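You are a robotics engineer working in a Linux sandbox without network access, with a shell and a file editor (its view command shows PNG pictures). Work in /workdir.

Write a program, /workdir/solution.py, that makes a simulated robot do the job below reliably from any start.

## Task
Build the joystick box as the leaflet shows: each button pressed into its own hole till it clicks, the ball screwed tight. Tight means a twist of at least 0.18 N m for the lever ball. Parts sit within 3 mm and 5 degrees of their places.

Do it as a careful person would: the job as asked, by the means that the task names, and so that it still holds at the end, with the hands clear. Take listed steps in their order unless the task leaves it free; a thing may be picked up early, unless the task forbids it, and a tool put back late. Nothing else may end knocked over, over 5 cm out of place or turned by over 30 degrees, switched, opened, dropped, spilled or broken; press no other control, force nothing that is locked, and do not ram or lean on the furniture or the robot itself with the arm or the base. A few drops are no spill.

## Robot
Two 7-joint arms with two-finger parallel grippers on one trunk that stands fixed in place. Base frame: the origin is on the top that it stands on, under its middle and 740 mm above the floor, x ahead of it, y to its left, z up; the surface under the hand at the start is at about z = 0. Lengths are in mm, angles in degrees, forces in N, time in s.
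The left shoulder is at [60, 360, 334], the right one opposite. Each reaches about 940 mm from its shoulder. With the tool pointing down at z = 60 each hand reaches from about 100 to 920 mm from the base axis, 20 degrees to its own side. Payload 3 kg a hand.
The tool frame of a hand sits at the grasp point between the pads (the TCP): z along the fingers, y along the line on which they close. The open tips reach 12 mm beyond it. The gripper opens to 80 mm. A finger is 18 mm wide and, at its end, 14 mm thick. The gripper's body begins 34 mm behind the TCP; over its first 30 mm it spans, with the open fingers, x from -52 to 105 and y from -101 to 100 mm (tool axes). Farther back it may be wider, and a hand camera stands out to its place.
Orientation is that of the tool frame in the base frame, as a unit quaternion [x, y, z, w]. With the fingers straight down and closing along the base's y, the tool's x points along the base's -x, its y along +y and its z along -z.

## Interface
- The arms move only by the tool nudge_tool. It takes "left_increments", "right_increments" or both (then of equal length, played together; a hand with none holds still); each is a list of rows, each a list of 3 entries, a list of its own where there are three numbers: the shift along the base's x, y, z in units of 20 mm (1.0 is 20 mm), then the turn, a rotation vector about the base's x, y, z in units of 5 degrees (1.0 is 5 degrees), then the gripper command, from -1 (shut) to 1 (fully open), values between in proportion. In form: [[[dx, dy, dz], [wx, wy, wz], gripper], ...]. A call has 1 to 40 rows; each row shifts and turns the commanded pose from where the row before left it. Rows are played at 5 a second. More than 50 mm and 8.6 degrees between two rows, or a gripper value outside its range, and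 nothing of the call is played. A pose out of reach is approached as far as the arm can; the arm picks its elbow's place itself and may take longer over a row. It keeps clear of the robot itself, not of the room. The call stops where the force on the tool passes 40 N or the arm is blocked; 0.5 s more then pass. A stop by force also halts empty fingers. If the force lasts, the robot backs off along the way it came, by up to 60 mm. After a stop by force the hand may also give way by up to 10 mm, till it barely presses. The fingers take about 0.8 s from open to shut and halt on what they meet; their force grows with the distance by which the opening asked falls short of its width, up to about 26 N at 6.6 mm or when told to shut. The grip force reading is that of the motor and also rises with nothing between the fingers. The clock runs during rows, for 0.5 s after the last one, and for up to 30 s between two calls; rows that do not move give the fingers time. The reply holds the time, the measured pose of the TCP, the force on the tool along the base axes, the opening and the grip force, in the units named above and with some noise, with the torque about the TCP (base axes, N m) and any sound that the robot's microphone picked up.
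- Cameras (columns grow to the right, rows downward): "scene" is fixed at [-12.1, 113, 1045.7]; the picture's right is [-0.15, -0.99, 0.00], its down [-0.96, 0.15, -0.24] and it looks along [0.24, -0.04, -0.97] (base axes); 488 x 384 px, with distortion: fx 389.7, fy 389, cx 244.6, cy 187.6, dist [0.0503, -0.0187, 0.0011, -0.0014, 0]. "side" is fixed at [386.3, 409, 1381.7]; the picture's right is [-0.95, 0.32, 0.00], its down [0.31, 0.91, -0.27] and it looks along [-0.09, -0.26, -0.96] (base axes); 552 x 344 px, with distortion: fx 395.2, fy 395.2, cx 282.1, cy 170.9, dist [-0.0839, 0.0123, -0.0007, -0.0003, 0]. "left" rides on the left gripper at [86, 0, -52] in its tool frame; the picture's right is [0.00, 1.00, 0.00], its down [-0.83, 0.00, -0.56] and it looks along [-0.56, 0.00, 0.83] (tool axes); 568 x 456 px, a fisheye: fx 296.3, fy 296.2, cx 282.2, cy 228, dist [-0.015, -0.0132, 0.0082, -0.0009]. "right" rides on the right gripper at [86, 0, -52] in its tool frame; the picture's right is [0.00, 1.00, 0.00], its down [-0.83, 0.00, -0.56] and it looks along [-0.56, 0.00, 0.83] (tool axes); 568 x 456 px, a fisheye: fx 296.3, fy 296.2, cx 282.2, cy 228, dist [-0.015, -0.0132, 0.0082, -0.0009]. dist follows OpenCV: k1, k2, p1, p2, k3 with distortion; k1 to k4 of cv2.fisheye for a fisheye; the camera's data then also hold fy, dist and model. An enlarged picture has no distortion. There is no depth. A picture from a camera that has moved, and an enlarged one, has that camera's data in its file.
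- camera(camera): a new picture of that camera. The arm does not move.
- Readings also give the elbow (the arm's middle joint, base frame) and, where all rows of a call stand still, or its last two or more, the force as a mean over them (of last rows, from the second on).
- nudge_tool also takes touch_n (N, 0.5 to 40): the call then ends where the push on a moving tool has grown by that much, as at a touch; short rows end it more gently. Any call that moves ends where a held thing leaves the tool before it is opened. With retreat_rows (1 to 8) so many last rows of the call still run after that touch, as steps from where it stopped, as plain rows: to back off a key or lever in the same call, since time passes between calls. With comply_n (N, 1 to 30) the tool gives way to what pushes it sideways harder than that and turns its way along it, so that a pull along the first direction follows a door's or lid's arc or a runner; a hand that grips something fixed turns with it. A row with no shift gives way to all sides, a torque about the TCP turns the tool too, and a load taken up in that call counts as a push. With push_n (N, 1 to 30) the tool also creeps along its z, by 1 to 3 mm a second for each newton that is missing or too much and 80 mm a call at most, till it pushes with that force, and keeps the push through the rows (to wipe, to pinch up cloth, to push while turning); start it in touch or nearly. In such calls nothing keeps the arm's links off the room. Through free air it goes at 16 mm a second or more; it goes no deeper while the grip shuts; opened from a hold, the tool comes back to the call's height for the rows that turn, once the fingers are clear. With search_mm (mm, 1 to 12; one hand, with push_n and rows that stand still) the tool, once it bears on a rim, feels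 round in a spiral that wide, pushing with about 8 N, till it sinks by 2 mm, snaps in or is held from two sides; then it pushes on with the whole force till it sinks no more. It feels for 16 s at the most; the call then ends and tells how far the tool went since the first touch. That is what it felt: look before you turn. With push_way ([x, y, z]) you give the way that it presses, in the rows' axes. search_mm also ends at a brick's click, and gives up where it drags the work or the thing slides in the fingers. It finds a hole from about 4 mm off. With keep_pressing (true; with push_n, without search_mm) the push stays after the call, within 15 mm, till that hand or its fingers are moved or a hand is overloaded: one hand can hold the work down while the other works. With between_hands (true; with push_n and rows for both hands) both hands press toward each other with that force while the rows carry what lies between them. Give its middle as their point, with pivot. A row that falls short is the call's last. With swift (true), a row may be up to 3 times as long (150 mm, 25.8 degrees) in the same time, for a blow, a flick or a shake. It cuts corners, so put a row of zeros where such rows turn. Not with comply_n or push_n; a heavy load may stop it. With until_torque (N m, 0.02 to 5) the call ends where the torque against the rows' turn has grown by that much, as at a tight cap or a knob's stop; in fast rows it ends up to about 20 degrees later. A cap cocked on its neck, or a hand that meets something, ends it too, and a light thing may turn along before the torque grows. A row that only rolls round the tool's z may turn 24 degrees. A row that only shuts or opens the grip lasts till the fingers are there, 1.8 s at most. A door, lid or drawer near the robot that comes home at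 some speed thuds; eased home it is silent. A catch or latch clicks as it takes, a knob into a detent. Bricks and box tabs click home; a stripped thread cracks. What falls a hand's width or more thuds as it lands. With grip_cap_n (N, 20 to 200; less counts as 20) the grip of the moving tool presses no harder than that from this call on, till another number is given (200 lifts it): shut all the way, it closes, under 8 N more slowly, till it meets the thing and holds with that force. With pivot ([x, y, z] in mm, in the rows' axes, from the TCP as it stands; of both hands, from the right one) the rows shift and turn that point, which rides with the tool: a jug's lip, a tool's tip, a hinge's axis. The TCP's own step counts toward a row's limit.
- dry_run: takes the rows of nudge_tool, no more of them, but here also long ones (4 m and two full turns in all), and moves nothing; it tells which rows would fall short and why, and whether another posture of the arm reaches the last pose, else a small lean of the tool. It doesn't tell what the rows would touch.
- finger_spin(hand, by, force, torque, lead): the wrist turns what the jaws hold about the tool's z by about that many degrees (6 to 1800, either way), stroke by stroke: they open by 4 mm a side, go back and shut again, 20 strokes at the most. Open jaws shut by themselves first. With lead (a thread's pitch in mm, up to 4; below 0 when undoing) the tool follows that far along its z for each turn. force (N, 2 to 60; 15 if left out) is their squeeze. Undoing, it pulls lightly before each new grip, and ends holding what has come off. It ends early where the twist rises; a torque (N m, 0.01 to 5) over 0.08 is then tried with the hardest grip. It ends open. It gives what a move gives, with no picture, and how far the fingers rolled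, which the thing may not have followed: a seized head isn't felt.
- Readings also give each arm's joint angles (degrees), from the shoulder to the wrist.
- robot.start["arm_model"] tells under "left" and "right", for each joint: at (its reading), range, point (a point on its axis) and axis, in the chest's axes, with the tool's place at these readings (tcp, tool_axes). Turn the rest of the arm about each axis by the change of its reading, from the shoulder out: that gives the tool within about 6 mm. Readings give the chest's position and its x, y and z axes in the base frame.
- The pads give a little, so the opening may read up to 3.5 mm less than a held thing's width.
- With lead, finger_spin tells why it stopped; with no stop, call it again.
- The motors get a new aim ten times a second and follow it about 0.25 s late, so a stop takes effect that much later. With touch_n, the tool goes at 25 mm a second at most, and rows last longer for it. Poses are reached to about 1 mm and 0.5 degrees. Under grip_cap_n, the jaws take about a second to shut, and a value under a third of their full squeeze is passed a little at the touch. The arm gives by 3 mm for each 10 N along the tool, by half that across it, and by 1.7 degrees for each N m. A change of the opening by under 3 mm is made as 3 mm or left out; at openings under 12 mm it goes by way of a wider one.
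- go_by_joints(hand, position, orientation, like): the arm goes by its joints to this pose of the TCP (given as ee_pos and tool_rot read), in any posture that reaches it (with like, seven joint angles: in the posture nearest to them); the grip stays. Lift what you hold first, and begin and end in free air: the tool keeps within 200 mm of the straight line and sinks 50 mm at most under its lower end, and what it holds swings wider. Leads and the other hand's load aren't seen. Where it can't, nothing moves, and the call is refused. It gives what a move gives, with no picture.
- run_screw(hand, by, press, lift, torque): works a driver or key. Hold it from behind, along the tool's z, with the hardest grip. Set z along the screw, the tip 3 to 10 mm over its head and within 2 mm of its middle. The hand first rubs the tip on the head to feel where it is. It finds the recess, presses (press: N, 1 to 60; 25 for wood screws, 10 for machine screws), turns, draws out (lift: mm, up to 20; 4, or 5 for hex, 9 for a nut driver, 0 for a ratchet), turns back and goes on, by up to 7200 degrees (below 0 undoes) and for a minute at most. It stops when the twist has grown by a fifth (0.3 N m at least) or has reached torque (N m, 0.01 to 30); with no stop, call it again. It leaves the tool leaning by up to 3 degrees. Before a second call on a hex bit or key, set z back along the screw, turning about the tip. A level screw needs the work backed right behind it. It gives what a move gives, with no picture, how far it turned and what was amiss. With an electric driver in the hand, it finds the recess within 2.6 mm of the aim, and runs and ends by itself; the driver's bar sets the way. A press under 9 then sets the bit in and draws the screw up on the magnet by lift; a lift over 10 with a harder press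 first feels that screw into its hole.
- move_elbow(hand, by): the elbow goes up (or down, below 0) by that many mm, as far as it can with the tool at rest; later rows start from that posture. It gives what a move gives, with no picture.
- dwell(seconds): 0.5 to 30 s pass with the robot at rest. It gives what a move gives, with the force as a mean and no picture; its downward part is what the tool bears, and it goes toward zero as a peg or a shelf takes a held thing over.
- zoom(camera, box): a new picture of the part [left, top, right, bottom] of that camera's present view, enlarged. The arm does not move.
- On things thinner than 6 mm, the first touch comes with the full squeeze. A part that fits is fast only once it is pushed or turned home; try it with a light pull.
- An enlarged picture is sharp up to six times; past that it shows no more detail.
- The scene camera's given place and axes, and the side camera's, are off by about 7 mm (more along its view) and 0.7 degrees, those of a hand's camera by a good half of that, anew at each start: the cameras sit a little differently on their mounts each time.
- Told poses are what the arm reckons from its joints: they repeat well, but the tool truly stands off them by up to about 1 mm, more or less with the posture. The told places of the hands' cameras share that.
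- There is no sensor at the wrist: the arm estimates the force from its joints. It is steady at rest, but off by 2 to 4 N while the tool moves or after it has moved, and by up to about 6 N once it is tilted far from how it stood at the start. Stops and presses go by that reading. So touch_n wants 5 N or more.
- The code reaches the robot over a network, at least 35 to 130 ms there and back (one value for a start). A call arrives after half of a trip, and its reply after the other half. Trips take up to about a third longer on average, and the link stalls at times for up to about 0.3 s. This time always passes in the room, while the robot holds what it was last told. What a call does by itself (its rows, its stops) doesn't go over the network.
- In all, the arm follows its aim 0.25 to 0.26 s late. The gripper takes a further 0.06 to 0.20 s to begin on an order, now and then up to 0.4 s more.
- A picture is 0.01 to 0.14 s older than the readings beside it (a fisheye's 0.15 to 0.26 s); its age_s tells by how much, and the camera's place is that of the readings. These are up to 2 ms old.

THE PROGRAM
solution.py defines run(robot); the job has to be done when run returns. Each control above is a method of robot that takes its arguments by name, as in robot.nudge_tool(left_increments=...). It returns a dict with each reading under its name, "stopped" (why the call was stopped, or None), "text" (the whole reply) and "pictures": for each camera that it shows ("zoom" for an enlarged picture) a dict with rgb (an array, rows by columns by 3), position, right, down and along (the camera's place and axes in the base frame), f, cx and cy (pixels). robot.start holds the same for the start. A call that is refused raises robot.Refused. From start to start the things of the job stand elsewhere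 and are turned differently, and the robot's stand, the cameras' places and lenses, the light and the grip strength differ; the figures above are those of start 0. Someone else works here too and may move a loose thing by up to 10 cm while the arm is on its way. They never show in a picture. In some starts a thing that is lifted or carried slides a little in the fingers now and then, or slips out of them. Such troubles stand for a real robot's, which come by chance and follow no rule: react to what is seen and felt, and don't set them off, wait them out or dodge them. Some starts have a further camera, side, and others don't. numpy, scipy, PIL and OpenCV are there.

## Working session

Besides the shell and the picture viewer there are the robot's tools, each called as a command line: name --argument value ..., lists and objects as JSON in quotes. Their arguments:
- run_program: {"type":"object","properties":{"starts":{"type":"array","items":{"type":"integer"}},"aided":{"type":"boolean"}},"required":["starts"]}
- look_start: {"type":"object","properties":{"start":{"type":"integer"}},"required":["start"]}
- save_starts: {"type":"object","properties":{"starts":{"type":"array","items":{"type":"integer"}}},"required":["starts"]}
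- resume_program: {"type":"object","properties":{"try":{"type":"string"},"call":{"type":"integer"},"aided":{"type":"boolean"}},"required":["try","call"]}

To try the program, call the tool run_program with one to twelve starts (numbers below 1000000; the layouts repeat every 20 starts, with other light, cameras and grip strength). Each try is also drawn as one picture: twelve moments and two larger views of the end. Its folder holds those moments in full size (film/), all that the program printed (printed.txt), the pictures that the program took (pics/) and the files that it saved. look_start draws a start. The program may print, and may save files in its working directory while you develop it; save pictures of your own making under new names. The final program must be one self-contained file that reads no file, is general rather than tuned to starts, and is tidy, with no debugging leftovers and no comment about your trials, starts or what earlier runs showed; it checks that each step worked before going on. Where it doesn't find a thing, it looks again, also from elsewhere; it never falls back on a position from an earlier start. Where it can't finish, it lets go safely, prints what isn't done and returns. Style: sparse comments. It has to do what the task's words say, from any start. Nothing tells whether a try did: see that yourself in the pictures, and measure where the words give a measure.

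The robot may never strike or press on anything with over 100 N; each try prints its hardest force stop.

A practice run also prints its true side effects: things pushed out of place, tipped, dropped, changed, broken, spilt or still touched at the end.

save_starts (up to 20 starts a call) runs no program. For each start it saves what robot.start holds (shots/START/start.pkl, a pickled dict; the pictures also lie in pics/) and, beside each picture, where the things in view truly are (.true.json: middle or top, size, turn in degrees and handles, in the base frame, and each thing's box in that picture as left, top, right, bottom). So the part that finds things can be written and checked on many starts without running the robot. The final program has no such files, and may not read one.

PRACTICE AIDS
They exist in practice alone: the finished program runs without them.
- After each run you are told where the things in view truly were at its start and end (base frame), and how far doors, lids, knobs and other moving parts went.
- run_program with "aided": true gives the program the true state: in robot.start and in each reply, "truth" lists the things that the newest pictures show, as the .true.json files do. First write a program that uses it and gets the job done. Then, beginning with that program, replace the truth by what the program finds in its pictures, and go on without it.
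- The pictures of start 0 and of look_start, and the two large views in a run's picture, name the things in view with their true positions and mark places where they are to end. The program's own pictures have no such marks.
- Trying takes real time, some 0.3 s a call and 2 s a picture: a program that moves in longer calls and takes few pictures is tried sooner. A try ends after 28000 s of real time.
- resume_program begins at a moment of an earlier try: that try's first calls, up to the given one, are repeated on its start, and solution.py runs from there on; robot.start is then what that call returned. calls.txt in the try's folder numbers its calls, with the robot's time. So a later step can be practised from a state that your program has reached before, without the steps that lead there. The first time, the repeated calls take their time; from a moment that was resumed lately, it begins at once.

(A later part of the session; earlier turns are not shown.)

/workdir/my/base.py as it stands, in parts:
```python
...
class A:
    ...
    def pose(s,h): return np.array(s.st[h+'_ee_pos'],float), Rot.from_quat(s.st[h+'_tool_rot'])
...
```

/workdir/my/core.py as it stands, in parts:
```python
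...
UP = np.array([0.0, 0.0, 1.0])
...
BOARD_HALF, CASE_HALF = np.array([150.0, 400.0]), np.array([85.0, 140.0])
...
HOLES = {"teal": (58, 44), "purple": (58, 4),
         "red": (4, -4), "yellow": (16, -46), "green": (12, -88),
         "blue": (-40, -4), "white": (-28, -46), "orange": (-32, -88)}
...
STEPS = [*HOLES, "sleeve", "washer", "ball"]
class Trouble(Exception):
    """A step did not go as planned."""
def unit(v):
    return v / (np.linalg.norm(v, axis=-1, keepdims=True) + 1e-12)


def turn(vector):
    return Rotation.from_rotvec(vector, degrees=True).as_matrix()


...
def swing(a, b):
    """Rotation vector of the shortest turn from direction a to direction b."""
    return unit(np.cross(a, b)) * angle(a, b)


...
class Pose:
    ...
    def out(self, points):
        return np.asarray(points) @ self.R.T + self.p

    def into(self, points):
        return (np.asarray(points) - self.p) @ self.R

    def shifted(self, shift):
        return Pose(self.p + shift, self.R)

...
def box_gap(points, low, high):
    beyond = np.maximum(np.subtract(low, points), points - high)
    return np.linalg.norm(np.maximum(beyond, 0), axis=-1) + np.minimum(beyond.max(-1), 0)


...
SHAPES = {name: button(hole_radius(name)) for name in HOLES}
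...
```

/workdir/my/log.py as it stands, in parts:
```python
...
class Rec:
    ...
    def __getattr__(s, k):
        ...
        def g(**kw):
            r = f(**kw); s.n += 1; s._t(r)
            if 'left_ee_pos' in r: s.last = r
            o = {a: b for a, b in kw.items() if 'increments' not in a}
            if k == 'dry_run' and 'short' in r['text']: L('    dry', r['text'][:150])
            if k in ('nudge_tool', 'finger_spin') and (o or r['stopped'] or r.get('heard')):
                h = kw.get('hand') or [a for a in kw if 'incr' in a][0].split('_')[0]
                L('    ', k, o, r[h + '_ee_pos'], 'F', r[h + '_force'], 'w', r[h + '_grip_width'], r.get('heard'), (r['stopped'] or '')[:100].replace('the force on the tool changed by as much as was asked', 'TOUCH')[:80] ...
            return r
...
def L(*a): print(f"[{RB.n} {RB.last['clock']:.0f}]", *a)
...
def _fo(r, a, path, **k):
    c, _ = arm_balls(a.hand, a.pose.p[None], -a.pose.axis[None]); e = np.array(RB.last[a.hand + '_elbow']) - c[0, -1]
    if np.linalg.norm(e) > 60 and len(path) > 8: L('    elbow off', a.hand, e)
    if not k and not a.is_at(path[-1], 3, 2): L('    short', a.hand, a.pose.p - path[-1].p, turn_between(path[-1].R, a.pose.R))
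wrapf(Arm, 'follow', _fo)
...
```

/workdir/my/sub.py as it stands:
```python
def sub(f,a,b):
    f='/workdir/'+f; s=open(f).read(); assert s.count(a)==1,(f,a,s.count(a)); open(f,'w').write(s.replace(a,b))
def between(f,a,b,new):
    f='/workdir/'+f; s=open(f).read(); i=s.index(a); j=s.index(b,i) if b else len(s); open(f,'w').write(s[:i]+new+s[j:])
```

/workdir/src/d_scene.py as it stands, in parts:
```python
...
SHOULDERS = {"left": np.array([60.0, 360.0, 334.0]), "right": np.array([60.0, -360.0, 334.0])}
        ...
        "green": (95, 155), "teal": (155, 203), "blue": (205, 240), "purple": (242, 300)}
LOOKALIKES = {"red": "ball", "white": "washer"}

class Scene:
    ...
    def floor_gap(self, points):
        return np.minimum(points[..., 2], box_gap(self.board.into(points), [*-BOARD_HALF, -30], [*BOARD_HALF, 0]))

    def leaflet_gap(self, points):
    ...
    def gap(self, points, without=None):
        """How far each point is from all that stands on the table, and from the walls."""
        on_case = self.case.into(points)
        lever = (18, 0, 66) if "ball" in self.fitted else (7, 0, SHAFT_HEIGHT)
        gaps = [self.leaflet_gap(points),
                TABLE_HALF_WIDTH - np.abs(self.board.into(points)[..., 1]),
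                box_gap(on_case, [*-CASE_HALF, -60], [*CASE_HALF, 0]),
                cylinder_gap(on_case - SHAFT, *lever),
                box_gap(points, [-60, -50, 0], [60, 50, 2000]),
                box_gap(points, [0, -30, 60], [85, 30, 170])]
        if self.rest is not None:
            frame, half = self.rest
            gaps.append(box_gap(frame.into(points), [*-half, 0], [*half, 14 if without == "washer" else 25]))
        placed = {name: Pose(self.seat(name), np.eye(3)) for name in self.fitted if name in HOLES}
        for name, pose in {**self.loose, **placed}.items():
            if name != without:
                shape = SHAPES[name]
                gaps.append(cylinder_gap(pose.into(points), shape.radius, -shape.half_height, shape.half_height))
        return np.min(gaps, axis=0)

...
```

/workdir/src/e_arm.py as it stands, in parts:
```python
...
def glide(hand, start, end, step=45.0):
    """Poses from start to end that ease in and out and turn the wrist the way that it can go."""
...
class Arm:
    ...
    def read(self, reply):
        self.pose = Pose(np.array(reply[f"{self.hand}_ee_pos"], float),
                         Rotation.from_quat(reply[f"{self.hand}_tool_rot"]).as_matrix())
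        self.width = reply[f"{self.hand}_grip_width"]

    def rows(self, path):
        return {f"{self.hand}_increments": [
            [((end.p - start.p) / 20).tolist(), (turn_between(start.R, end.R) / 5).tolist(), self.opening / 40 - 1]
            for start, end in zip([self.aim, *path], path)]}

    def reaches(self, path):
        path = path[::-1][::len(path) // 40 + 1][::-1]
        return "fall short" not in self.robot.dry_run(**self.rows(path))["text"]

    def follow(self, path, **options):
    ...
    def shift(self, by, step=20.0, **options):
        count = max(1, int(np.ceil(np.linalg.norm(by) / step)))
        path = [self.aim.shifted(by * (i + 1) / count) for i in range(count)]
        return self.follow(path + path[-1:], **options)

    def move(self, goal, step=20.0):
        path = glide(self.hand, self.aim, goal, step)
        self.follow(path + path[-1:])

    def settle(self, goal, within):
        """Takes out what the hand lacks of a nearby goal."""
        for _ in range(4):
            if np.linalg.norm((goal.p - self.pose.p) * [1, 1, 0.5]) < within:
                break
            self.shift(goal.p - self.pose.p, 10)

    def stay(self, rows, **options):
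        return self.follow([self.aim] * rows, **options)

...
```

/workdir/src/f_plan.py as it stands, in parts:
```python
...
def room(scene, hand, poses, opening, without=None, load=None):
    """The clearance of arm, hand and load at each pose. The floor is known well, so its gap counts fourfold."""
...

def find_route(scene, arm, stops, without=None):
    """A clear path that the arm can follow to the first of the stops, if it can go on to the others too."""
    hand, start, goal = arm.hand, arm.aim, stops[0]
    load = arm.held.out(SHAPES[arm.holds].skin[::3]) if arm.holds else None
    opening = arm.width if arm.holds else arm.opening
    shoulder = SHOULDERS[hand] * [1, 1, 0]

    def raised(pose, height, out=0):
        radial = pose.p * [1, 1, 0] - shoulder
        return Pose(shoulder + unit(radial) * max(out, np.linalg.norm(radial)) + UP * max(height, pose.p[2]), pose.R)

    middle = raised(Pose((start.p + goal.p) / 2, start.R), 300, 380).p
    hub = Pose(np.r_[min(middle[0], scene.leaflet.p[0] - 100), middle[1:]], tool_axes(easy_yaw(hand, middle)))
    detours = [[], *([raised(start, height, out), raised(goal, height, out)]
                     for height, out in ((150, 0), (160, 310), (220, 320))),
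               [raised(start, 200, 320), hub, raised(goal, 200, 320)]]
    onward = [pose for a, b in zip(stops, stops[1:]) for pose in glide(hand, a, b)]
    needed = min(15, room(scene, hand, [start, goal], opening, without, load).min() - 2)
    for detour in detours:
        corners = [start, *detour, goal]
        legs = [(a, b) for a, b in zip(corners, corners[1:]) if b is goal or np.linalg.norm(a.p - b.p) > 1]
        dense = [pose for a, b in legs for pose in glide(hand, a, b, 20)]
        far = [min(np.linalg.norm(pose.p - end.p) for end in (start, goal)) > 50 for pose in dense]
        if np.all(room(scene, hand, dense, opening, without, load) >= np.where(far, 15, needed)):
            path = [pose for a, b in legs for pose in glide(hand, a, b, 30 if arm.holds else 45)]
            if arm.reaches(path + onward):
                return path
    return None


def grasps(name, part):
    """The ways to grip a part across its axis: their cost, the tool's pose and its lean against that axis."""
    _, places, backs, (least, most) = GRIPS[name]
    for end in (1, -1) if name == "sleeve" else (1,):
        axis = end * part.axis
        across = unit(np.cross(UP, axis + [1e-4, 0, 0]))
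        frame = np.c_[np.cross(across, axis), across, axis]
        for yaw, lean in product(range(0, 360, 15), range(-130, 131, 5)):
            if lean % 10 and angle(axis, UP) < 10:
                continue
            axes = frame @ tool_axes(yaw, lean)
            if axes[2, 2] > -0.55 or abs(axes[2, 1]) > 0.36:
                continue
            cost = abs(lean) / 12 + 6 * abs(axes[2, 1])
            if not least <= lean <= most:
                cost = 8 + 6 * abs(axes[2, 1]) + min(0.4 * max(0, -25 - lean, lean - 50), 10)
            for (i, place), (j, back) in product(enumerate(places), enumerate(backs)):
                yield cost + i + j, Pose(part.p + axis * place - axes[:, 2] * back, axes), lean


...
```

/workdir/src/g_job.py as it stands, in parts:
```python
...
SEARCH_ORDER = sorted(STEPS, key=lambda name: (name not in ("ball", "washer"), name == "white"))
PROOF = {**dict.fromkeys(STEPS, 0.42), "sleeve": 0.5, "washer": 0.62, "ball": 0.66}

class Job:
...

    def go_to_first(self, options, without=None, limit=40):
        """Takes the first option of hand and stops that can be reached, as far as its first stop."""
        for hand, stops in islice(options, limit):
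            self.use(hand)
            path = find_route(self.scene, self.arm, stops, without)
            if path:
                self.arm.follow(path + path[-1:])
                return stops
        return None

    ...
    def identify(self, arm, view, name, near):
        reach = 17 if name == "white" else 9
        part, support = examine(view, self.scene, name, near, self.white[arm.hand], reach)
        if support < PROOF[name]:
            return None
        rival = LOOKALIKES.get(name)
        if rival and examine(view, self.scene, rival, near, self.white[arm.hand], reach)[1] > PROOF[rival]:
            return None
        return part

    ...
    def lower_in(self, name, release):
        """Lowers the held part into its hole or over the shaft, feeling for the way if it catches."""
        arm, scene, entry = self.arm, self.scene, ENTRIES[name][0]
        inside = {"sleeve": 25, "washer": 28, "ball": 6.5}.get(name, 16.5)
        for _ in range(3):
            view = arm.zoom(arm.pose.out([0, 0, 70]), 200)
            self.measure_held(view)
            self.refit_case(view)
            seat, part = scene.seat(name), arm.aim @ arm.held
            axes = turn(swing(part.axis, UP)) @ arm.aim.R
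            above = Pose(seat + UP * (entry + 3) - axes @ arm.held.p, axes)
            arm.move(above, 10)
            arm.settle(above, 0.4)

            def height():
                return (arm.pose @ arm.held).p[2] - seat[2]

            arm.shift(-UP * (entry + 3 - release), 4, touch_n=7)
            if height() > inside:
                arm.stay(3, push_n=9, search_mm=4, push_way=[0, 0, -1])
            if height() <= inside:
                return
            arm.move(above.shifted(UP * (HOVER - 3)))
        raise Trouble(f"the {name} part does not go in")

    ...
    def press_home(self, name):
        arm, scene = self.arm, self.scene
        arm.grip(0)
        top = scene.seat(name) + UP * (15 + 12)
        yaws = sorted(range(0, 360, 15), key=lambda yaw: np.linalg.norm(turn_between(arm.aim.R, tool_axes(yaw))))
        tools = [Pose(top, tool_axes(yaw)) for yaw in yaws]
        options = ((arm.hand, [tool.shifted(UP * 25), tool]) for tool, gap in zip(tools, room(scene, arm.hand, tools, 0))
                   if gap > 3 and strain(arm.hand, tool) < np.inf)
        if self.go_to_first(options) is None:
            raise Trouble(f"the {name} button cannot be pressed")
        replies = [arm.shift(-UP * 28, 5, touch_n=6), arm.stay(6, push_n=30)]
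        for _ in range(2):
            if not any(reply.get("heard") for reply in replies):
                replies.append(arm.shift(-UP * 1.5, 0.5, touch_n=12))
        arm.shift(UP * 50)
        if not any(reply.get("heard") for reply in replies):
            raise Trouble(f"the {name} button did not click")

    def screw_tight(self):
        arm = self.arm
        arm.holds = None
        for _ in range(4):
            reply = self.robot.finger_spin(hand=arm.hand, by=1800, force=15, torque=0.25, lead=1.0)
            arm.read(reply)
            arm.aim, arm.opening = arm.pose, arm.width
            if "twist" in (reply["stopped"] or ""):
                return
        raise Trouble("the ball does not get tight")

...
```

```bash
cd /workdir/my && python3 - <<'E'
from sub import *
# rest as part of the floor
sub('src/d_scene.py','''        return np.minimum(points[..., 2], box_gap(self.board.into(points), [*-BOARD_HALF, -30], [*BOARD_HALF, 0]))
''','''        gaps = [points[..., 2], box_gap(self.board.into(points), [*-BOARD_HALF, -30], [*BOARD_HALF, 0])]
        if self.rest is not None:
            frame, half = self.rest
            gaps.append(box_gap(frame.into(points), [*-half, 0], [*half, 14]))
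        return np.min(gaps, axis=0)
''')
sub('src/d_scene.py','''        if self.rest is not None:
            frame, half = self.rest
            gaps.append(box_gap(frame.into(points), [*-half, 0], [*half, 14 if without == "washer" else 25]))
''','''        if self.rest is not None and without != "washer":
            frame, half = self.rest
            gaps.append(box_gap(frame.into(points), [-half[0], -8, 0], [half[0], 8, 25]))
''')
sub('src/d_scene.py','{"red": "ball", "white": "washer"}','{"red": "ball", "ball": "red", "white": "washer", "washer": "white"}')
sub('src/g_job.py','[1] > PROOF[rival]:','[1] > support:')
sub('src/g_job.py','''        if rival and examine''','''        if rival and rival not in self.scene.fitted and examine''')
sub('src/g_job.py','PROOF = {**dict.fromkeys(STEPS, 0.42), "sleeve": 0.5, "washer": 0.62, "ball": 0.66}','PROOF = {**dict.fromkeys(STEPS, 0.45), "white": 0.52, "sleeve": 0.5, "washer": 0.6, "ball": 0.6}')
between('src/f_plan.py','def find_route','def grasps','''def ways_out(scene, hand, pose):
    """A pose itself, and poses ever farther out in the open from it."""
    def in_the_open(height):
        place = np.r_[np.clip(pose.p[0], 260, scene.leaflet.p[0] - 60), pose.p[1], 0]
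        shoulder = SHOULDERS[hand] * [1, 1, 0]
        place = shoulder + unit(place - shoulder) * max(320, np.linalg.norm(place - shoulder))
        return place + UP * max(height, pose.p[2])

    far = in_the_open(260)
    return [pose, Pose(np.r_[pose.p[:2], max(150, pose.p[2])], pose.R), Pose(in_the_open(160), pose.R),
            Pose(far, pose.R), Pose(far, turn(swing(pose.axis, -UP)) @ pose.R)]


def find_route(scene, arm, stops):
    """A clear path that the arm can follow to the first of the stops, if it can go on to the others too."""
    hand, ends = arm.hand, [arm.aim, stops[0]]
    load = arm.held.out(SHAPES[arm.holds].skin[::3]) if arm.holds else None
    opening = arm.width if arm.holds else arm.opening
    spare = room(scene, hand, ends, opening, load=load) - 2
    outs, ins = (ways_out(scene, hand, end) for end in ends)
    onward = [pose for a, b in zip(stops, stops[1:]) for pose in glide(hand, a, b)]
    corners = outs + ins

    @lru_cache
    def is_clear(a, b):
        poses = glide(hand, corners[a], corners[b], 20)
        places = np.array([pose.p for pose in poses])
        needed = [gap + 0.1 * np.linalg.norm(places - end.p, axis=1) for gap, end in zip(spare, ends)]
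        return np.all(room(scene, hand, poses, opening, load=load) >= np.minimum(np.min(needed, axis=0), 18))

    tried = -1
    for i, j in sorted(product(range(5), repeat=2), key=sum):
        legs = [(a, b) for a, b in ((0, i), (i, 5 + j), (5 + j, 5))
                if np.linalg.norm(corners[a].p - corners[b].p) > 1 or a < 5 <= b]
        if min(i, j) > tried and all(is_clear(*leg) for leg in legs):
            path = [pose for a, b in legs for pose in glide(hand, corners[a], corners[b], 30 if arm.holds else 45)]
            verdict = arm.try_out(path + onward)
            if "fall short" not in verdict:
                return path
            if "no clear posture" in verdict:
                break
            tried = max(1, min(i, j))
    return None


''')
sub('src/e_arm.py','''    def reaches(self, path):
        path = path[::-1][::len(path) // 40 + 1][::-1]
        return "fall short" not in self.robot.dry_run(**self.rows(path))["text"]
''','''    def try_out(self, path):
        path = path[::-1][::len(path) // 40 + 1][::-1]
        return self.robot.dry_run(**self.rows(path))["text"]
''')
sub('src/g_job.py','def go_to_first(self, options, without=None, limit=40):','def go_to_first(self, options):')
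sub('src/g_job.py','islice(options, limit)','islice(options, 60)')
sub('src/g_job.py','self.arm, stops, without)','self.arm, stops)')
between('src/g_job.py','        replies = [arm.shift(-UP * 28','    def screw_tight','''        arm.move(Pose(top + UP * 6, arm.aim.R))
        arm.settle(Pose(top + UP * 6, arm.aim.R), 1.0)
        reply = arm.shift(-UP * 9, 1.2, touch_n=6)
        clicked = bool(reply.get("heard"))
        for depth in (4, 2, 2, 1.5, 1.5, 1.5, 1.5):
            if clicked or arm.force[2] > 31:
                break
            clicked = bool(arm.press(depth).get("heard"))
        arm.shift(UP * 50)
        if not clicked:
            raise Trouble(f"the {name} button did not click")

''')
sub('src/e_arm.py','''    def stay(self''','''    def press(self, depth):
        """Sinks the aim a little, so that the arm's give makes the force."""
        path = [self.aim.shifted(-UP * depth * share) for share in (0.25, 0.5, 0.75, 1, 1, 1)]
        reply = self.follow(path, touch_n=30)
        self.aim = self.aim if reply["stopped"] else path[-1]
        return reply

    def stay(self''')
sub('src/e_arm.py','''_grip_width"]
''','''_grip_width"]
        self.force = np.array(reply[f"{self.hand}_force"], float)
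''')
sub('src/g_job.py','''            arm.shift(-UP * (entry + 3 - release), 4, touch_n=7)
''','''            arm.shift(-UP * (entry + 3 - release), 2 if name in (*HOLES, "ball") else 3, touch_n=12 if name in HOLES else 7)
''')
sub('src/g_job.py','push_n=9, search_mm=4','push_n=6, search_mm=4')
sub('my/log.py','''    if np.linalg.norm(e) > 60 and len(path) > 8: L('    elbow off', a.hand, e)
''','''    el = np.array(RB.last[a.hand + '_elbow'])
    if JB.scene.board is not None and (636 - abs(el[1] - JB.scene.board.p[1]) < 105 or el[2] < 450): L('    ELBOW', a.hand, el, 'wall', round(636 - abs(el[1] - JB.scene.board.p[1])), 'off', e)
''')
sub('my/log.py',"r['text'][:150])","r['text'].replace(' would fall short','').replace(' (1 is at the shoulder)','')[:4]+' '+r['text'].split('(',1)[1][:170])")
E
python3 build.py log
```

```text
(no output)
```

run_program --starts '[0,5,7,9,12,14]' --aided true

```text
start 0: the program ran to its end; ended at 356 s after 255 calls; force stops 0; side effects: none; picture: runs/018_start0/film.png
truly, at the start (base frame, mm): shaft sleeve middle [448.0, 341.0, 25.0], turned 175.0 degrees; dust washer middle [325.0, 361.0, 22.0], turned 90.0 degrees; large red arcade button middle [227.0, -95.0, 24.0], turned -146.0 degrees; large yellow arcade button middle [409.0, -63.0, 24.0], turned -78.0 degrees; large green arcade button middle [262.0, -32.0, 24.0], turned 108.0 degrees; large blue arcade button middle [430.0, -226.0, 24.0], turned -93.0 degrees; large white arcade button middle [113.0, -128.0, 15.0], turned 81.0 degrees; large orange arcade button middle [487.0, -134.0, 24.0], turned -144.0 degrees; small teal arcade button middle [317.0, -281.0, 13.0], turned 169.0 degrees; small purple arcade button middle [524.0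, -57.0, 24.0], turned -83.0 degrees; lever ball middle [348.0, 472.0, 26.0], turned 154.0 degrees; joystick box leaflet middle [650.0, 135.0, 133.0], turned -90.0 degrees; joystick case middle [385.0, 135.0, 55.0], turned -90.0 degrees; peg rest middle [325.0, 395.0, 17.0], turned -90.0 degrees; grey project board middle [375.0, 135.0, 5.0], turned -90.0 degrees
truly, at the end (base frame, mm): shaft sleeve middle [448.0, 341.0, 25.0], turned 175.0 degrees; dust washer middle [325.0, 361.0, 22.0], turned 90.0 degrees; large red arcade button middle [390.0, 132.0, 54.0], turned -156.0 degrees; large yellow arcade button middle [402.0, 90.0, 54.0], turned -78.0 degrees; large green arcade button middle [398.0, 48.0, 54.0], turned 115.0 degrees; large blue arcade button middle [346.0, 132.0, 54.0], turned -15.0 degrees; large white arcade button middle [113.0, -128.0, 15.0], turned 81.0 degrees; large orange arcade button middle [487.0, -134.0, 24.0], turned -144.0 degrees; small teal arcade button middle [444.0, 180.0, 54.0], turned 156.0 degrees; small purple arcade button middle [444.0, 140.0, 54.0], turned -8.0 degrees; lever ball middle [348.0, 472.0, 26.0], turned 154.0 degrees; joystick case middle [386.0, 136.0, 55.0], turned -90.0 degrees; grey project board middle [375.0, 135.0, 5.0], turned -90.0 degrees; joystick box leaflet middle [650.0, 135.0, 133.0], turned -90.0 degrees
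, 82.4] F [-1.4, -2.7, 15.1] w 0.0 None  []
[238 341]      nudge_tool {'touch_n': 30} [345.8, 132.4, 81.1] F [-2.6, -7.2, 18.8] w 0.0 snap  []
[241 347]      nudge_tool {} [399.9, -64.1, 272.7] F [-0.3, -0.6, 0.2] w 45.6 None stopped in row 11 (right hand): the arm was blocked (forearm on something outsid []
stopped in row 11 (right hand): the arm was blocked (forearm on something outside); the commanded pose is now the measured one
[243 348]      nudge_tool {} [402.5, -73.9, 280.4] F [0.2, -0.9, 0.0] w 45.6 None stopped in row 3 (right hand): the arm was blocked (forearm on something outside []
stopped in row 3 (right hand): the arm was blocked (forearm on something outside); the commanded pose is now the measured one
[245 350]      nudge_tool {} [401.2, -73.6, 280.7] F [0.0, -0.5, 0.0] w 45.6 None stopped in row 2 (right hand): the arm was blocked (forearm on something outside []
stopped in row 2 (right hand): the arm was blocked (forearm on something outside); the commanded pose is now the measured one
[247 351]      nudge_tool {} [400.9, -73.6, 281.4] F [0.0, -0.1, -0.1] w 45.6 None stopped in row 2 (right hand): the arm was blocked (forearm on something outside []
stopped in row 2 (right hand): the arm was blocked (forearm on something outside); the commanded pose is now the measured one
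[249 352]      nudge_tool {} [400.5, -73.9, 281.7] F [0.1, -0.6, -0.4] w 45.6 None stopped in row 2 (right hand): the arm was blocked (forearm on something outside []
stopped in row 2 (right hand): the arm was blocked (forearm on something outside); the commanded pose is now the measured one
[251 354]      nudge_tool {} [400.4, -74.6, 282.3] F [-0.3, -0.7, -1.1] w 45.6 None stopped in row 2 (right hand): the arm was blocked (forearm on something outside []
stopped in row 2 (right hand): the arm was blocked (forearm on something outside); the commanded pose is now the measured one
[253 355]      nudge_tool {} [400.0, -74.8, 282.8] F [0.0, -0.7, -1.1] w 45.6 None stopped in row 2 (right hand): the arm was blocked (forearm on something outside []
stopped in row 2 (right hand): the arm was blocked (forearm on something outside); the commanded pose is now the measured one
gave up on the white part
not done: white, orange, sleeve, washer, ball
[255 356]      nudge_tool {} [398.8, -74.7, 283.1] F [0.5, -1.1, -0.9] w 45.6 None stopped in row 2 (right hand): the arm was blocked (forearm on something outside []
[255 356] END ['teal', 'purple', 'red', 'yellow', 'green', 'blue']

start 5: the program ran to its end; ended at 368 s after 263 calls; force stops 0; side effects: none; picture: runs/018_start5/film.png
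truly, at the start (base frame, mm): shaft sleeve middle [459.0, 311.0, 25.0], turned 154.0 degrees; dust washer middle [325.0, 311.0, 22.0], turned 90.0 degrees; large red arcade button middle [194.0, -145.0, 16.0], turned 58.0 degrees; large yellow arcade button middle [440.0, -343.0, 16.0], turned -172.0 degrees; large green arcade button middle [210.0, -26.0, 19.0], turned 100.0 degrees; large blue arcade button middle [466.0, -179.0, 24.0], turned -169.0 degrees; large white arcade button middle [231.0, -271.0, 24.0], turned -82.0 degrees; large orange arcade button middle [459.0, -243.0, 24.0], turned -26.0 degrees; small teal arcade button middle [520.0, -197.0, 24.0], turned -86.0 degrees; small purple arcade button middle [454.0, -103.0, 24.0], turned 81.0 degrees; lever ball middle [490.0, 361.0, 26.0], turned -60.0 degrees; joystick box leaflet middle [646.0, 89.0, 133.0], turned -91.0 degrees; joystick case middle [385.0, 85.0, 55.0], turned -90.0 degrees; peg rest middle [325.0, 345.0, 17.0], turned -90.0 degrees; grey project board middle [375.0, 85.0, 5.0], turned -90.0 degrees
truly, at the end (base frame, mm): shaft sleeve middle [459.0, 311.0, 25.0], turned 154.0 degrees; dust washer middle [325.0, 311.0, 22.0], turned 90.0 degrees; large red arcade button middle [310.0, -380.0, 16.0], turned 71.0 degrees; large yellow arcade button middle [440.0, -343.0, 16.0], turned -172.0 degrees; large green arcade button middle [210.0, -26.0, 19.0], turned 100.0 degrees; large blue arcade button middle [466.0, -179.0, 24.0], turned -169.0 degrees; large white arcade button middle [231.0, -271.0, 24.0], turned -82.0 degrees; large orange arcade button middle [459.0, -243.0, 24.0], turned -26.0 degrees; small teal arcade button middle [443.0, 129.0, 54.0], turned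 -29.0 degrees; small purple arcade button middle [443.0, 89.0, 54.0], turned 89.0 degrees; lever ball middle [490.0, 361.0, 26.0], turned -60.0 degrees
4 0.1] 83
[233 331]     ELBOW right [ 197.8 -458.   613.9] wall 93 off [  -7.2 -116.3  -12.2]
[234 332]      nudge_tool {'touch_n': 10} [315.0, -378.5, 38.1] F [1.7, -0.8, -2.5] w 45.9 None stopped in row 3 (right hand): the arm was blocked (forearm on something outside []
[234 332]     ELBOW right [ 200.  -459.9  611.2] wall 91 off [  -9.1 -119.   -12.8]
[235 333]     ELBOW right [ 200.  -459.9  611.2] wall 91 off [  -9.3 -119.1  -12.6]
the red part was not gripped
[242 340]   examine washer  [324.8 311.3  22. ] tilt 0 sup 0.95 err [-0.2  0.3 -0. ] 0
[242 340]   examine white  [325.1 309.1  32.5] tilt 67 sup 0.25 err [ 94.1 580.1   8.5] 0
[243 340]   examine ball  [490.6 361.2  25.5] tilt 0 sup 0.91 err [ 0.6  0.2 -0.5] 0
[243 340]   examine red  [488.4 361.1  27.8] tilt 19 sup 0.58 err [178.4 741.1  11.8] 83
[244 340]   examine green  [209.1 -25.7  19. ] tilt 22 sup 0.65 err [-0.9  0.3 -0. ] 23
[245 340]   examine blue  [ 462.7 -161.9   24. ] tilt 0 sup 0.31 err [-3.3 17.1 -0. ] 0
[246 340]   examine sleeve  [459.1 311.   25. ] tilt 0 sup 0.71 err [ 0.1 -0.  -0. ] 0
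[247 340]   examine white  [311.7 307.2  30.3] tilt 84 sup 0.32 err [ 80.7 578.2   6.3] 0
[248 340]   examine white  [211.6 -16.9  24.6] tilt 86 sup 0.22 err [-19.4 254.1   0.6] 0
[249 340]   examine white  [337.2 309.9  33.1] tilt 23 sup 0.24 err [106.2 580.9   9.1] 0
[251 340]   examine red  [ 310.1 -379.5   16.2] tilt 83 sup 0.72 err [0.1 0.5 0.2] 83
[251 340]   examine ball  [ 310.6 -378.2   16.5] tilt 0 sup 0.35 err [-179.4 -739.2   -9.5] 0
[252 340]   examine yellow  [ 440.2 -342.3   16.1] tilt 83 sup 0.69 err [0.2 0.7 0.1] 82
[253 340]   examine blue  [ 466.7 -178.4   24. ] tilt 0 sup 0.65 err [ 0.7  0.6 -0. ] 0
[254 340]   examine orange  [ 459.6 -242.6   24. ] tilt 0 sup 0.72 err [ 0.6  0.4 -0. ] 0
[255 340]   examine white  [ 231.6 -270.5   24. ] tilt 0 sup 0.71 err [ 0.6  0.5 -0. ] 0
[255 340]   examine washer  [ 228.6 -271.7   17.8] tilt 24 sup 0.43 err [ -96.4 -582.7   -4.2] 0
[260 362]   examine red like [ 310.1 -379.4   16.1] tilt 83 sup 0.87 err [0.1 0.6 0.1] 83
[261 364]      nudge_tool {} [319.6, -376.6, 44.9] F [1.1, -0.5, -0.6] w 45.9 None stopped in row 5 (right hand): the arm was blocked (forearm on something outside []
stopped in row 5 (right hand): the arm was blocked (forearm on something outside); the commanded pose is now the measured one
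gave up on the red part
not done: red, yellow, green, blue, white, orange, sleeve, washer, ball
[263 368] END ['teal', 'purple']

start 7: the program ran to its end; ended at 397 s after 252 calls; force stops 0; side effects: none; picture: runs/018_start7/film.png
truly, at the start (base frame, mm): shaft sleeve middle [480.0, 247.0, 25.0], turned -84.0 degrees; dust washer middle [325.0, 311.0, 22.0], turned 90.0 degrees; large red arcade button middle [194.0, -153.0, 16.0], turned -108.0 degrees; large yellow arcade button middle [283.0, -342.0, 15.0], turned 109.0 degrees; large green arcade button middle [235.0, 178.0, 24.0], turned -65.0 degrees; large blue arcade button middle [405.0, -232.0, 24.0], turned -5.0 degrees; large white arcade button middle [195.0, -259.0, 16.0], turned -105.0 degrees; large orange arcade button middle [353.0, -196.0, 24.0], turned 109.0 degrees; small teal arcade button middle [338.0, -340.0, 15.0], turned -40.0 degrees; small purple arcade button middle [487.0, -117.0, 24.0], turned 47.0 degrees; lever ball middle [365.0, 451.0, 26.0], turned -131.0 degrees; joystick box leaflet middle [641.0, 95.0, 133.0], turned -90.0 degrees; joystick case middle [385.0, 85.0, 55.0], turned -90.0 degrees; grey project board middle [375.0, 85.0, 5.0], turned -90.0 degrees; peg rest middle [325.0, 345.0, 17.0], turned -90.0 degrees
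truly, at the end (base frame, mm): shaft sleeve middle [480.0, 247.0, 25.0], turned -84.0 degrees; dust washer middle [325.0, 311.0, 22.0], turned 90.0 degrees; large red arcade button middle [194.0, -153.0, 16.0], turned -108.0 degrees; large yellow arcade button middle [283.0, -342.0, 15.0], turned 109.0 degrees; large green arcade button middle [235.0, 178.0, 24.0], turned -65.0 degrees; large blue arcade button middle [405.0, -232.0, 24.0], turned -5.0 degrees; large white arcade button middle [195.0, -259.0, 16.0], turned -105.0 degrees; large orange arcade button middle [353.0, -196.0, 24.0], turned 109.0 degrees; small teal arcade button middle [443.0, 129.0, 54.0], turned -12.0 degrees; small purple arcade button middle [443.0, 89.0, 54.0], turned 57.0 degrees; lever ball middle [365.0, 451.0, 26.0], turned -131.0 degrees
 tilt 0 sup 0.80 err [ 0.6 -3.1 -0. ] 0
[218 333]   examine white  [ 190.6 -148.9   15. ] tilt 0 sup 0.19 err [ -4.4 110.1  -1. ] 83
[220 333]   examine yellow  [ 284.  -341.7   15. ] tilt 0 sup 0.81 err [1.  0.3 0. ] 0
[221 333]   examine blue  [ 405.6 -231.6   24. ] tilt 0 sup 0.60 err [ 0.6  0.4 -0. ] 0
[222 333]   examine orange  [ 353.7 -195.7   24. ] tilt 0 sup 0.78 err [ 0.7  0.3 -0. ] 0
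[223 333]   examine white  [ 195.7 -258.5   16.2] tilt 83 sup 0.70 err [0.7 0.5 0.2] 83
[223 333]   examine washer  [ 192.8 -262.1   10. ] tilt 0 sup 0.26 err [-132.2 -573.1  -12. ] 0
[228 356]   examine red like [ 193.2 -153.    16.2] tilt 83 sup 0.41 err [-0.8 -0.   0.2] 83
[228 356]   examine red  [ 193.2 -153.    16.2] tilt 83 sup 0.41 err [-0.8 -0.   0.2] 83
the red part is no longer where it was seen
[234 366]   examine washer  [326.2 309.8  22. ] tilt 0 sup 0.94 err [ 1.2 -1.2 -0. ] 0
[234 366]   examine white  [326.3 309.6  32.4] tilt 65 sup 0.24 err [131.3 568.6  16.4] 83
[235 366]   examine ball  [368.4 449.4  25.5] tilt 0 sup 0.92 err [ 3.4 -1.6 -0.5] 0
[235 366]   examine red  [369.2 447.2  27.7] tilt 19 sup 0.61 err [175.2 600.2  11.7] 83
[236 366]   examine red  [ 188.2 -153.5   16.2] tilt 83 sup 0.62 err [-5.8 -0.5  0.2] 83
[236 366]   examine ball  [ 190.8 -150.2   16.5] tilt 0 sup 0.45 err [-174.2 -601.2   -9.5] 0
[237 366]   examine green  [234.3 177.8  24. ] tilt 0 sup 0.75 err [-0.7 -0.2  0. ] 0
[238 366]   examine orange  [ 349.4 -182.    24. ] tilt 0 sup 0.28 err [-3.6 14.   0. ] 0
[239 366]   examine sleeve  [480.6 243.6  25. ] tilt 0 sup 0.81 err [ 0.6 -3.4 -0. ] 0
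[240 366]   examine white  [240.  182.1  24. ] tilt 0 sup 0.32 err [ 45.  441.1   8. ] 83
[242 366]   examine yellow  [ 284.1 -341.9   15. ] tilt 0 sup 0.80 err [1.1 0.1 0. ] 0
[243 366]   examine blue  [ 406.8 -232.4   24. ] tilt 0 sup 0.62 err [ 1.8 -0.4  0. ] 0
[244 366]   examine orange  [ 353.8 -195.8   24. ] tilt 0 sup 0.79 err [ 0.8  0.2 -0. ] 0
[245 366]   examine white  [ 195.8 -258.6   16.2] tilt 83 sup 0.71 err [0.8 0.4 0.2] 83
[245 366]   examine washer  [ 199.3 -261.7   10. ] tilt 0 sup 0.28 err [-125.7 -572.7  -12. ] 0
[250 390]   examine red like [ 193.5 -153.4   16.2] tilt 83 sup 0.41 err [-0.5 -0.4  0.2] 83
[250 390]   examine red  [ 193.5 -153.4   16.2] tilt 83 sup 0.41 err [-0.5 -0.4  0.2] 83
the red part is no longer where it was seen
gave up on the red part
not done: red, yellow, green, blue, white, orange, sleeve, washer, ball
[252 397] END ['teal', 'purple']

start 9: the program ran to its end; ended at 364 s after 247 calls; force stops 0; side effects: none; picture: runs/018_start9/film.png
truly, at the start (base frame, mm): shaft sleeve middle [417.0, 148.0, 25.0], turned -15.0 degrees; dust washer middle [325.0, 211.0, 22.0], turned 90.0 degrees; large red arcade button middle [156.0, -237.0, 15.0], turned -57.0 degrees; large yellow arcade button middle [303.0, -445.0, 16.0], turned 3.0 degrees; large green arcade button middle [198.0, -221.0, 16.0], turned -78.0 degrees; large blue arcade button middle [404.0, -236.0, 24.0], turned -145.0 degrees; large white arcade button middle [304.0, -294.0, 24.0], turned -149.0 degrees; large orange arcade button middle [397.0, -430.0, 19.0], turned -103.0 degrees; small teal arcade button middle [483.0, -298.0, 24.0], turned 127.0 degrees; small purple arcade button middle [469.0, -238.0, 24.0], turned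 65.0 degrees; lever ball middle [396.0, 351.0, 26.0], turned 56.0 degrees; joystick box leaflet middle [647.0, -80.0, 133.0], turned -88.0 degrees; joystick case middle [385.0, -15.0, 55.0], turned -90.0 degrees
truly, at the end (base frame, mm): shaft sleeve middle [417.0, 148.0, 25.0], turned -15.0 degrees; dust washer middle [325.0, 211.0, 22.0], turned 90.0 degrees; large red arcade button middle [389.0, -19.0, 54.0], turned -19.0 degrees; large yellow arcade button middle [309.0, 431.0, 16.0], turned 13.0 degrees; large green arcade button middle [198.0, -221.0, 16.0], turned -78.0 degrees; large blue arcade button middle [404.0, -236.0, 24.0], turned -145.0 degrees; large white arcade button middle [304.0, -294.0, 24.0], turned -149.0 degrees; large orange arcade button middle [397.0, -430.0, 19.0], turned -103.0 degrees; small teal arcade button middle [443.0, 29.0, 54.0], turned 145.0 degrees; small purple arcade button middle [443.0, -11.0, 54.0], turned 42.0 degrees; lever ball middle [396.0, 351.0, 26.0], turned 56.0 degrees
5, 423.2, 22.5] F [0.2, -0.3, -0.2] w 45.6 None  []
[222 327]     ELBOW right [202.1 -67.  356.1] wall 584 off [ 31.8 -13.1  -6.2]
[223 328]     ELBOW right [203.2 -67.1 356. ] wall 584 off [ 31.9 -12.8  -6.8]
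[223 328]     settled [ 0.6 -0.5 -0.3] aim [ 1.5 -1.  -0.7] rot [-0.2  0.   0.2]
[224 330]     ELBOW right [203.2 -67.1 356. ] wall 584 off [ 31.9 -12.8  -6.7]
[225 332]     ELBOW right [215.  -87.  424.1] wall 564 off [ 44.7 -18.   -9. ]
[225 332] PICKED yellow right w 32.6 lean 65 yaw 100
[227 334]     ELBOW right [207.  -74.8 395. ] wall 576 off [ 37.5 -14.8  -7.2]
[228 336]     ELBOW right [204.9 -69.1 364.1] wall 582 off [ 33.8 -14.   -6.8]
[229 337]      nudge_tool {'touch_n': 6} [310.8, 420.7, 21.8] F [-0.8, 1.3, -0.7] w 32.6 None  []
[229 337]     ELBOW right [204.  -68.2 358. ] wall 583 off [ 32.6 -13.7  -6.6]
[230 338]     ELBOW right [204.  -68.2 358. ] wall 583 off [ 32.5 -13.7  -6.4]
[231 340]     ELBOW right [214.9 -87.1 424. ] wall 564 off [ 44.4 -17.9  -9.4]
[231 340] SET DOWN [314.  401.   83.7]
[233 342]     ELBOW right [214.9 -87.1 424. ] wall 564 off [ 44.8 -18.1  -9.2]
[234 342]   examine yellow like [308.4 430.8  16.2] tilt 83 sup 0.79 err [-0.6  0.8  0.2] 83
[235 344]     ELBOW right [209.  -74.1 386.1] wall 577 off [ 38.4 -15.5  -7.9]
[236 345]      nudge_tool {'touch_n': 10} [308.8, 421.9, 22.3] F [0.3, -1.1, -0.4] w 45.6 None  []
[236 345]     ELBOW right [203.1 -67.1 356.9] wall 584 off [ 32.4 -12.9  -7.3]
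[237 346]     ELBOW right [203.9 -67.8 358. ] wall 583 off [ 33.  -13.4  -6.7]
[237 346]     settled [-0.4 -0.1  0.5] aim [ 1.3 -0.5 -0.4] rot [-0.2  0.   0.1]
[238 348]     ELBOW right [203.9 -67.8 358. ] wall 583 off [ 33.  -13.5  -6.7]
[239 350]     ELBOW right [214.9 -87.1 425. ] wall 564 off [ 44.6 -17.9  -8.5]
[239 350] PICKED yellow right w 32.6 lean 65 yaw 100
[241 352]     ELBOW right [206.2 -74.  395.2] wall 577 off [ 36.8 -14.1  -7.1]
[242 354]     ELBOW right [204.1 -69.  365. ] wall 582 off [ 33.2 -13.8  -7. ]
[243 355]      nudge_tool {'touch_n': 6} [310.8, 421.2, 22.6] F [-1.7, -0.1, 0.2] w 32.6 None  []
[243 355]     ELBOW right [203.9 -67.8 358. ] wall 583 off [ 32.5 -13.3  -6.4]
[244 356]     ELBOW right [203.9 -67.8 358. ] wall 583 off [ 32.5 -13.3  -6.4]
[245 358]     ELBOW right [214.9 -87.2 425. ] wall 564 off [ 44.7 -18.1  -8.6]
[245 358] SET DOWN [313.6 401.6  84.9]
gave up on the yellow part
not done: yellow, green, blue, white, orange, sleeve, washer, ball
[247 364] END ['teal', 'purple', 'red']

start 12: the program ran to its end; ended at 571 s after 375 calls; force stops 0; side effects: as washer is still touched; picture: runs/018_start12/film.png
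truly, at the start (base frame, mm): shaft sleeve middle [512.0, 154.0, 25.0], turned -122.0 degrees; dust washer middle [325.0, 311.0, 22.0], turned 90.0 degrees; large red arcade button middle [209.0, -295.0, 19.0], turned 107.0 degrees; large yellow arcade button middle [273.0, -341.0, 15.0], turned -79.0 degrees; large green arcade button middle [208.0, 93.0, 15.0], turned 97.0 degrees; large blue arcade button middle [442.0, -241.0, 24.0], turned 7.0 degrees; large white arcade button middle [165.0, -204.0, 15.0], turned 96.0 degrees; large orange arcade button middle [338.0, -153.0, 24.0], turned -139.0 degrees; small teal arcade button middle [341.0, -338.0, 15.0], turned -121.0 degrees; small purple arcade button middle [502.0, 104.0, 24.0], turned 90.0 degrees; lever ball middle [421.0, 378.0, 26.0], turned 45.0 degrees; joystick box leaflet middle [651.0, 13.0, 133.0], turned -89.0 degrees; joystick case middle [385.0, 85.0, 55.0], turned -90.0 degrees; peg rest middle [325.0, 345.0, 17.0], turned -90.0 degrees
truly, at the end (base frame, mm): shaft sleeve middle [374.0, 173.0, 75.0], turned -170.0 degrees; dust washer middle [481.0, 341.0, 472.0], turned 147.0 degrees; large red arcade button middle [390.0, 81.0, 54.0], turned -94.0 degrees; large yellow arcade button middle [402.0, 39.0, 54.0], turned 10.0 degrees; large green arcade button middle [398.0, -3.0, 54.0], turned 139.0 degrees; large blue arcade button middle [346.0, 81.0, 54.0], turned -18.0 degrees; large white arcade button middle [358.0, 39.0, 54.0], turned 166.0 degrees; large orange arcade button middle [354.0, -3.0, 54.0], turned -140.0 degrees; small teal arcade button middle [444.0, 129.0, 54.0], turned -96.0 degrees; small purple arcade button middle [444.0, 89.0, 54.0], turned 8.0 degrees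; lever ball middle [421.0, 378.0, 26.0], turned 45.0 degrees
{'touch_n': 30} [358.7, 38.9, 82.4] F [-3.9, -0.7, 15.4] w 0.0 None  []
[324 492]      nudge_tool {'touch_n': 30} [358.5, 39.0, 81.4] F [-6.3, 2.9, 20.1] w 0.0 snap  []
[328 497]   examine orange like [ 338.2 -153.    24.1] tilt 0 sup 0.84 err [ 0.2 -0.   0.1] 0
[330 501]      nudge_tool {'touch_n': 10} [338.1, -153.2, 37.1] F [-0.6, 0.1, -1.0] w 45.4 None  []
[330 501]     settled [-0.1 -0.2 -0. ] aim [0. 0. 0.] rot [-0.  -0.1 -0. ]
[332 505] PICKED orange left w 32.8 lean 0 yaw -135
[335 508]   held [ 0.1 -0.  13.1] -> [-0.  -0.3 12.7] lean 0.1 -> 0.3 sup 0.73 err [-0.4  0.   0. ] tilt 0.1 0
[335 508]   case [386.9  84.6  58.6] -0.7 sup 0.87 err [ 0.9 -0.4]
[339 513]     settled [ 0.2  0.3 -0.2] aim [ 0.3 -0.1 -0.2] rot [ 0.  -0.1  0.2]
[340 515]      nudge_tool {'touch_n': 12} [354.3, -2.9, 78.7] F [-1.4, -1.6, 0.2] w 32.8 None  []
[343 518]   over seat 2.242612286145878 0.38 true [0.1 0.1 1.4] 0
[347 522]     settled [-0.6 -0.  -0.3] aim [0. 0. 0.] rot [ 0.1 -0.3  0.2]
[348 524]      nudge_tool {'touch_n': 6} [353.1, -3.3, 82.8] F [-1.9, -2.0, 0.5] w 0.0 None stopped in row 6 (left hand): TOUCH; the commanded p []
[349 526]      nudge_tool {'touch_n': 30} [353.3, -2.6, 81.7] F [-5.2, 1.2, 8.9] w 0.0 snap  []
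[353 533]   examine sleeve like [512.3 153.7  24.9] tilt 0 sup 0.80 err [ 0.3 -0.3 -0.1] 0
[355 537]      nudge_tool {'touch_n': 10} [512.4, 154.0, 43.0] F [-0.7, -0.2, 0.8] w 26.0 None  []
[355 537]     settled [0.1 0.3 0.1] aim [0. 0. 0.] rot [-0.1 -0.3 -0.3]
[357 540] PICKED sleeve left w 12.5 lean -0 yaw -13
[360 544]   held [ 0.2 -0.  18.1] -> [-0.5 -0.2 18. ] lean -0.4 -> -0.6 sup 0.64 err [ 0.4 -1.3  0.2] tilt 0.3 0
[360 544]   case [385.5  84.9  58.9] -0.4 sup 0.86 err [-0.5 -0.1]
[362 547]     settled [-0.  -0.2  0.4] aim [-1.  -0.9  0.7] rot [ 0.1  0.1 -0.4]
[363 551]      nudge_tool {'touch_n': 7} [373.7, 173.0, 93.5] F [-0.6, -1.5, 1.2] w 12.5 None  []
[366 554]   over seat -0.12308049205870475 0.23 true [-0.1  0.   0.1] 0
[369 557]   examine washer like [325.3 311.1  22.1] tilt 0 sup 0.82 err [0.3 0.1 0.1] 0
[371 562]      nudge_tool {'touch_n': 10} [325.8, 311.5, 28.1] F [0.9, -0.8, 1.1] w 50.4 None  []
[371 562]     settled [ 0.5  0.4 -1.5] aim [0. 0. 0.] rot [ 0.   0.  -0.3]
[373 566] PICKED washer left w 37.0 lean 0 yaw -57
there is no place to put the washer part down
there is no place to put the washer part down
not done: washer, ball
[375 571] END ['teal', 'purple', 'red', 'yellow', 'green', 'blue', 'white', 'orange', 'sleeve']

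start 14: the program ran to its end; ended at 91 s after 84 calls; force stops 0; side effects: none; picture: runs/018_start14/film.png
truly, at the start (base frame, mm): shaft sleeve middle [464.0, 206.0, 25.0], turned 114.0 degrees; dust washer middle [275.0, 311.0, 22.0], turned 90.0 degrees; large red arcade button middle [148.0, -269.0, 16.0], turned -53.0 degrees; large yellow arcade button middle [446.0, -216.0, 24.0], turned 131.0 degrees; large green arcade button middle [185.0, 72.0, 24.0], turned -92.0 degrees; large blue arcade button middle [278.0, -209.0, 24.0], turned 14.0 degrees; large white arcade button middle [67.0, -170.0, 15.0], turned 139.0 degrees; large orange arcade button middle [345.0, -257.0, 24.0], turned 22.0 degrees; small teal arcade button middle [242.0, -353.0, 13.0], turned 42.0 degrees; small purple arcade button middle [437.0, -143.0, 24.0], turned 167.0 degrees; lever ball middle [290.0, 436.0, 26.0], turned 65.0 degrees; joystick box leaflet middle [589.0, 99.0, 133.0], turned -90.0 degrees; joystick case middle [335.0, 85.0, 55.0], turned -90.0 degrees; grey project board middle [325.0, 85.0, 5.0], turned -90.0 degrees; peg rest middle [275.0, 345.0, 17.0], turned -90.0 degrees
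truly, at the end (base frame, mm): shaft sleeve middle [464.0, 206.0, 25.0], turned 114.0 degrees; dust washer middle [275.0, 311.0, 22.0], turned 90.0 degrees; large red arcade button middle [148.0, -269.0, 16.0], turned -53.0 degrees; large yellow arcade button middle [446.0, -216.0, 24.0], turned 131.0 degrees; large green arcade button middle [185.0, 72.0, 24.0], turned -92.0 degrees; large blue arcade button middle [278.0, -209.0, 24.0], turned 14.0 degrees; large white arcade button middle [67.0, -170.0, 15.0], turned 139.0 degrees; large orange arcade button middle [345.0, -257.0, 24.0], turned 22.0 degrees; small teal arcade button middle [242.0, -353.0, 13.0], turned 42.0 degrees; small purple arcade button middle [437.0, -143.0, 24.0], turned 167.0 degrees; lever ball middle [290.0, 436.0, 26.0], turned 65.0 degrees; joystick case middle [335.0, 85.0, 55.0], turned -90.0 degrees; joystick box leaflet middle [589.0, 99.0, 133.0], turned -90.0 degrees
e arm would meet the robot's body; short by 19.0 mm and 5.0 degrees; no clear posture reaches the last pose from here; it does with the tool turned by [-22.0, 1
[73 85]     dry righ row 15: the arm would meet the robot's body; short by 11.0 mm and 3.0 degrees; no clear posture reaches the last pose from here; it does with the tool turned by [-22.0, 1
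the teal part cannot be reached
[74 85]     dry righ row 20: the arm would meet the robot's body; short by 10.0 mm and 3.0 degrees; no clear posture reaches the last pose from here; it does with the tool turned by [-22.0, 1
[75 85]     dry righ row 18: the arm would meet the robot's body; short by 19.0 mm and 5.0 degrees; no clear posture reaches the last pose from here; it does with the tool turned by [-22.0, 1
[76 85]     dry righ row 15: the arm would meet the robot's body; short by 11.0 mm and 3.0 degrees; no clear posture reaches the last pose from here; it does with the tool turned by [-22.0, 1
the teal part cannot be reached
[77 85]     dry righ row 20: the arm would meet the robot's body; short by 10.0 mm and 3.0 degrees; no clear posture reaches the last pose from here; it does with the tool turned by [-22.0, 1
[78 85]     dry righ row 18: the arm would meet the robot's body; short by 19.0 mm and 5.0 degrees; no clear posture reaches the last pose from here; it does with the tool turned by [-22.0, 1
[79 85]     dry righ row 15: the arm would meet the robot's body; short by 11.0 mm and 3.0 degrees; no clear posture reaches the last pose from here; it does with the tool turned by [-22.0, 1
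the teal part cannot be reached
[80 85]     dry righ row 20: the arm would meet the robot's body; short by 10.0 mm and 3.0 degrees; no clear posture reaches the last pose from here; it does with the tool turned by [-22.0, 1
[81 85]     dry righ row 18: the arm would meet the robot's body; short by 19.0 mm and 5.0 degrees; no clear posture reaches the last pose from here; it does with the tool turned by [-22.0, 1
[82 85]     dry righ row 15: the arm would meet the robot's body; short by 11.0 mm and 3.0 degrees; no clear posture reaches the last pose from here; it does with the tool turned by [-22.0, 1
the teal part cannot be reached
gave up on the teal part
not done: teal, purple, red, yellow, green, blue, white, orange, sleeve, washer, ball
[84 91]      nudge_tool {} [400.2, -191.0, 372.6] F [0.0, 1.4, -0.4] w 39.9 None stopped in row 2 (right hand): the arm was blocked (forearm on something outside []
[84 91] END []
```

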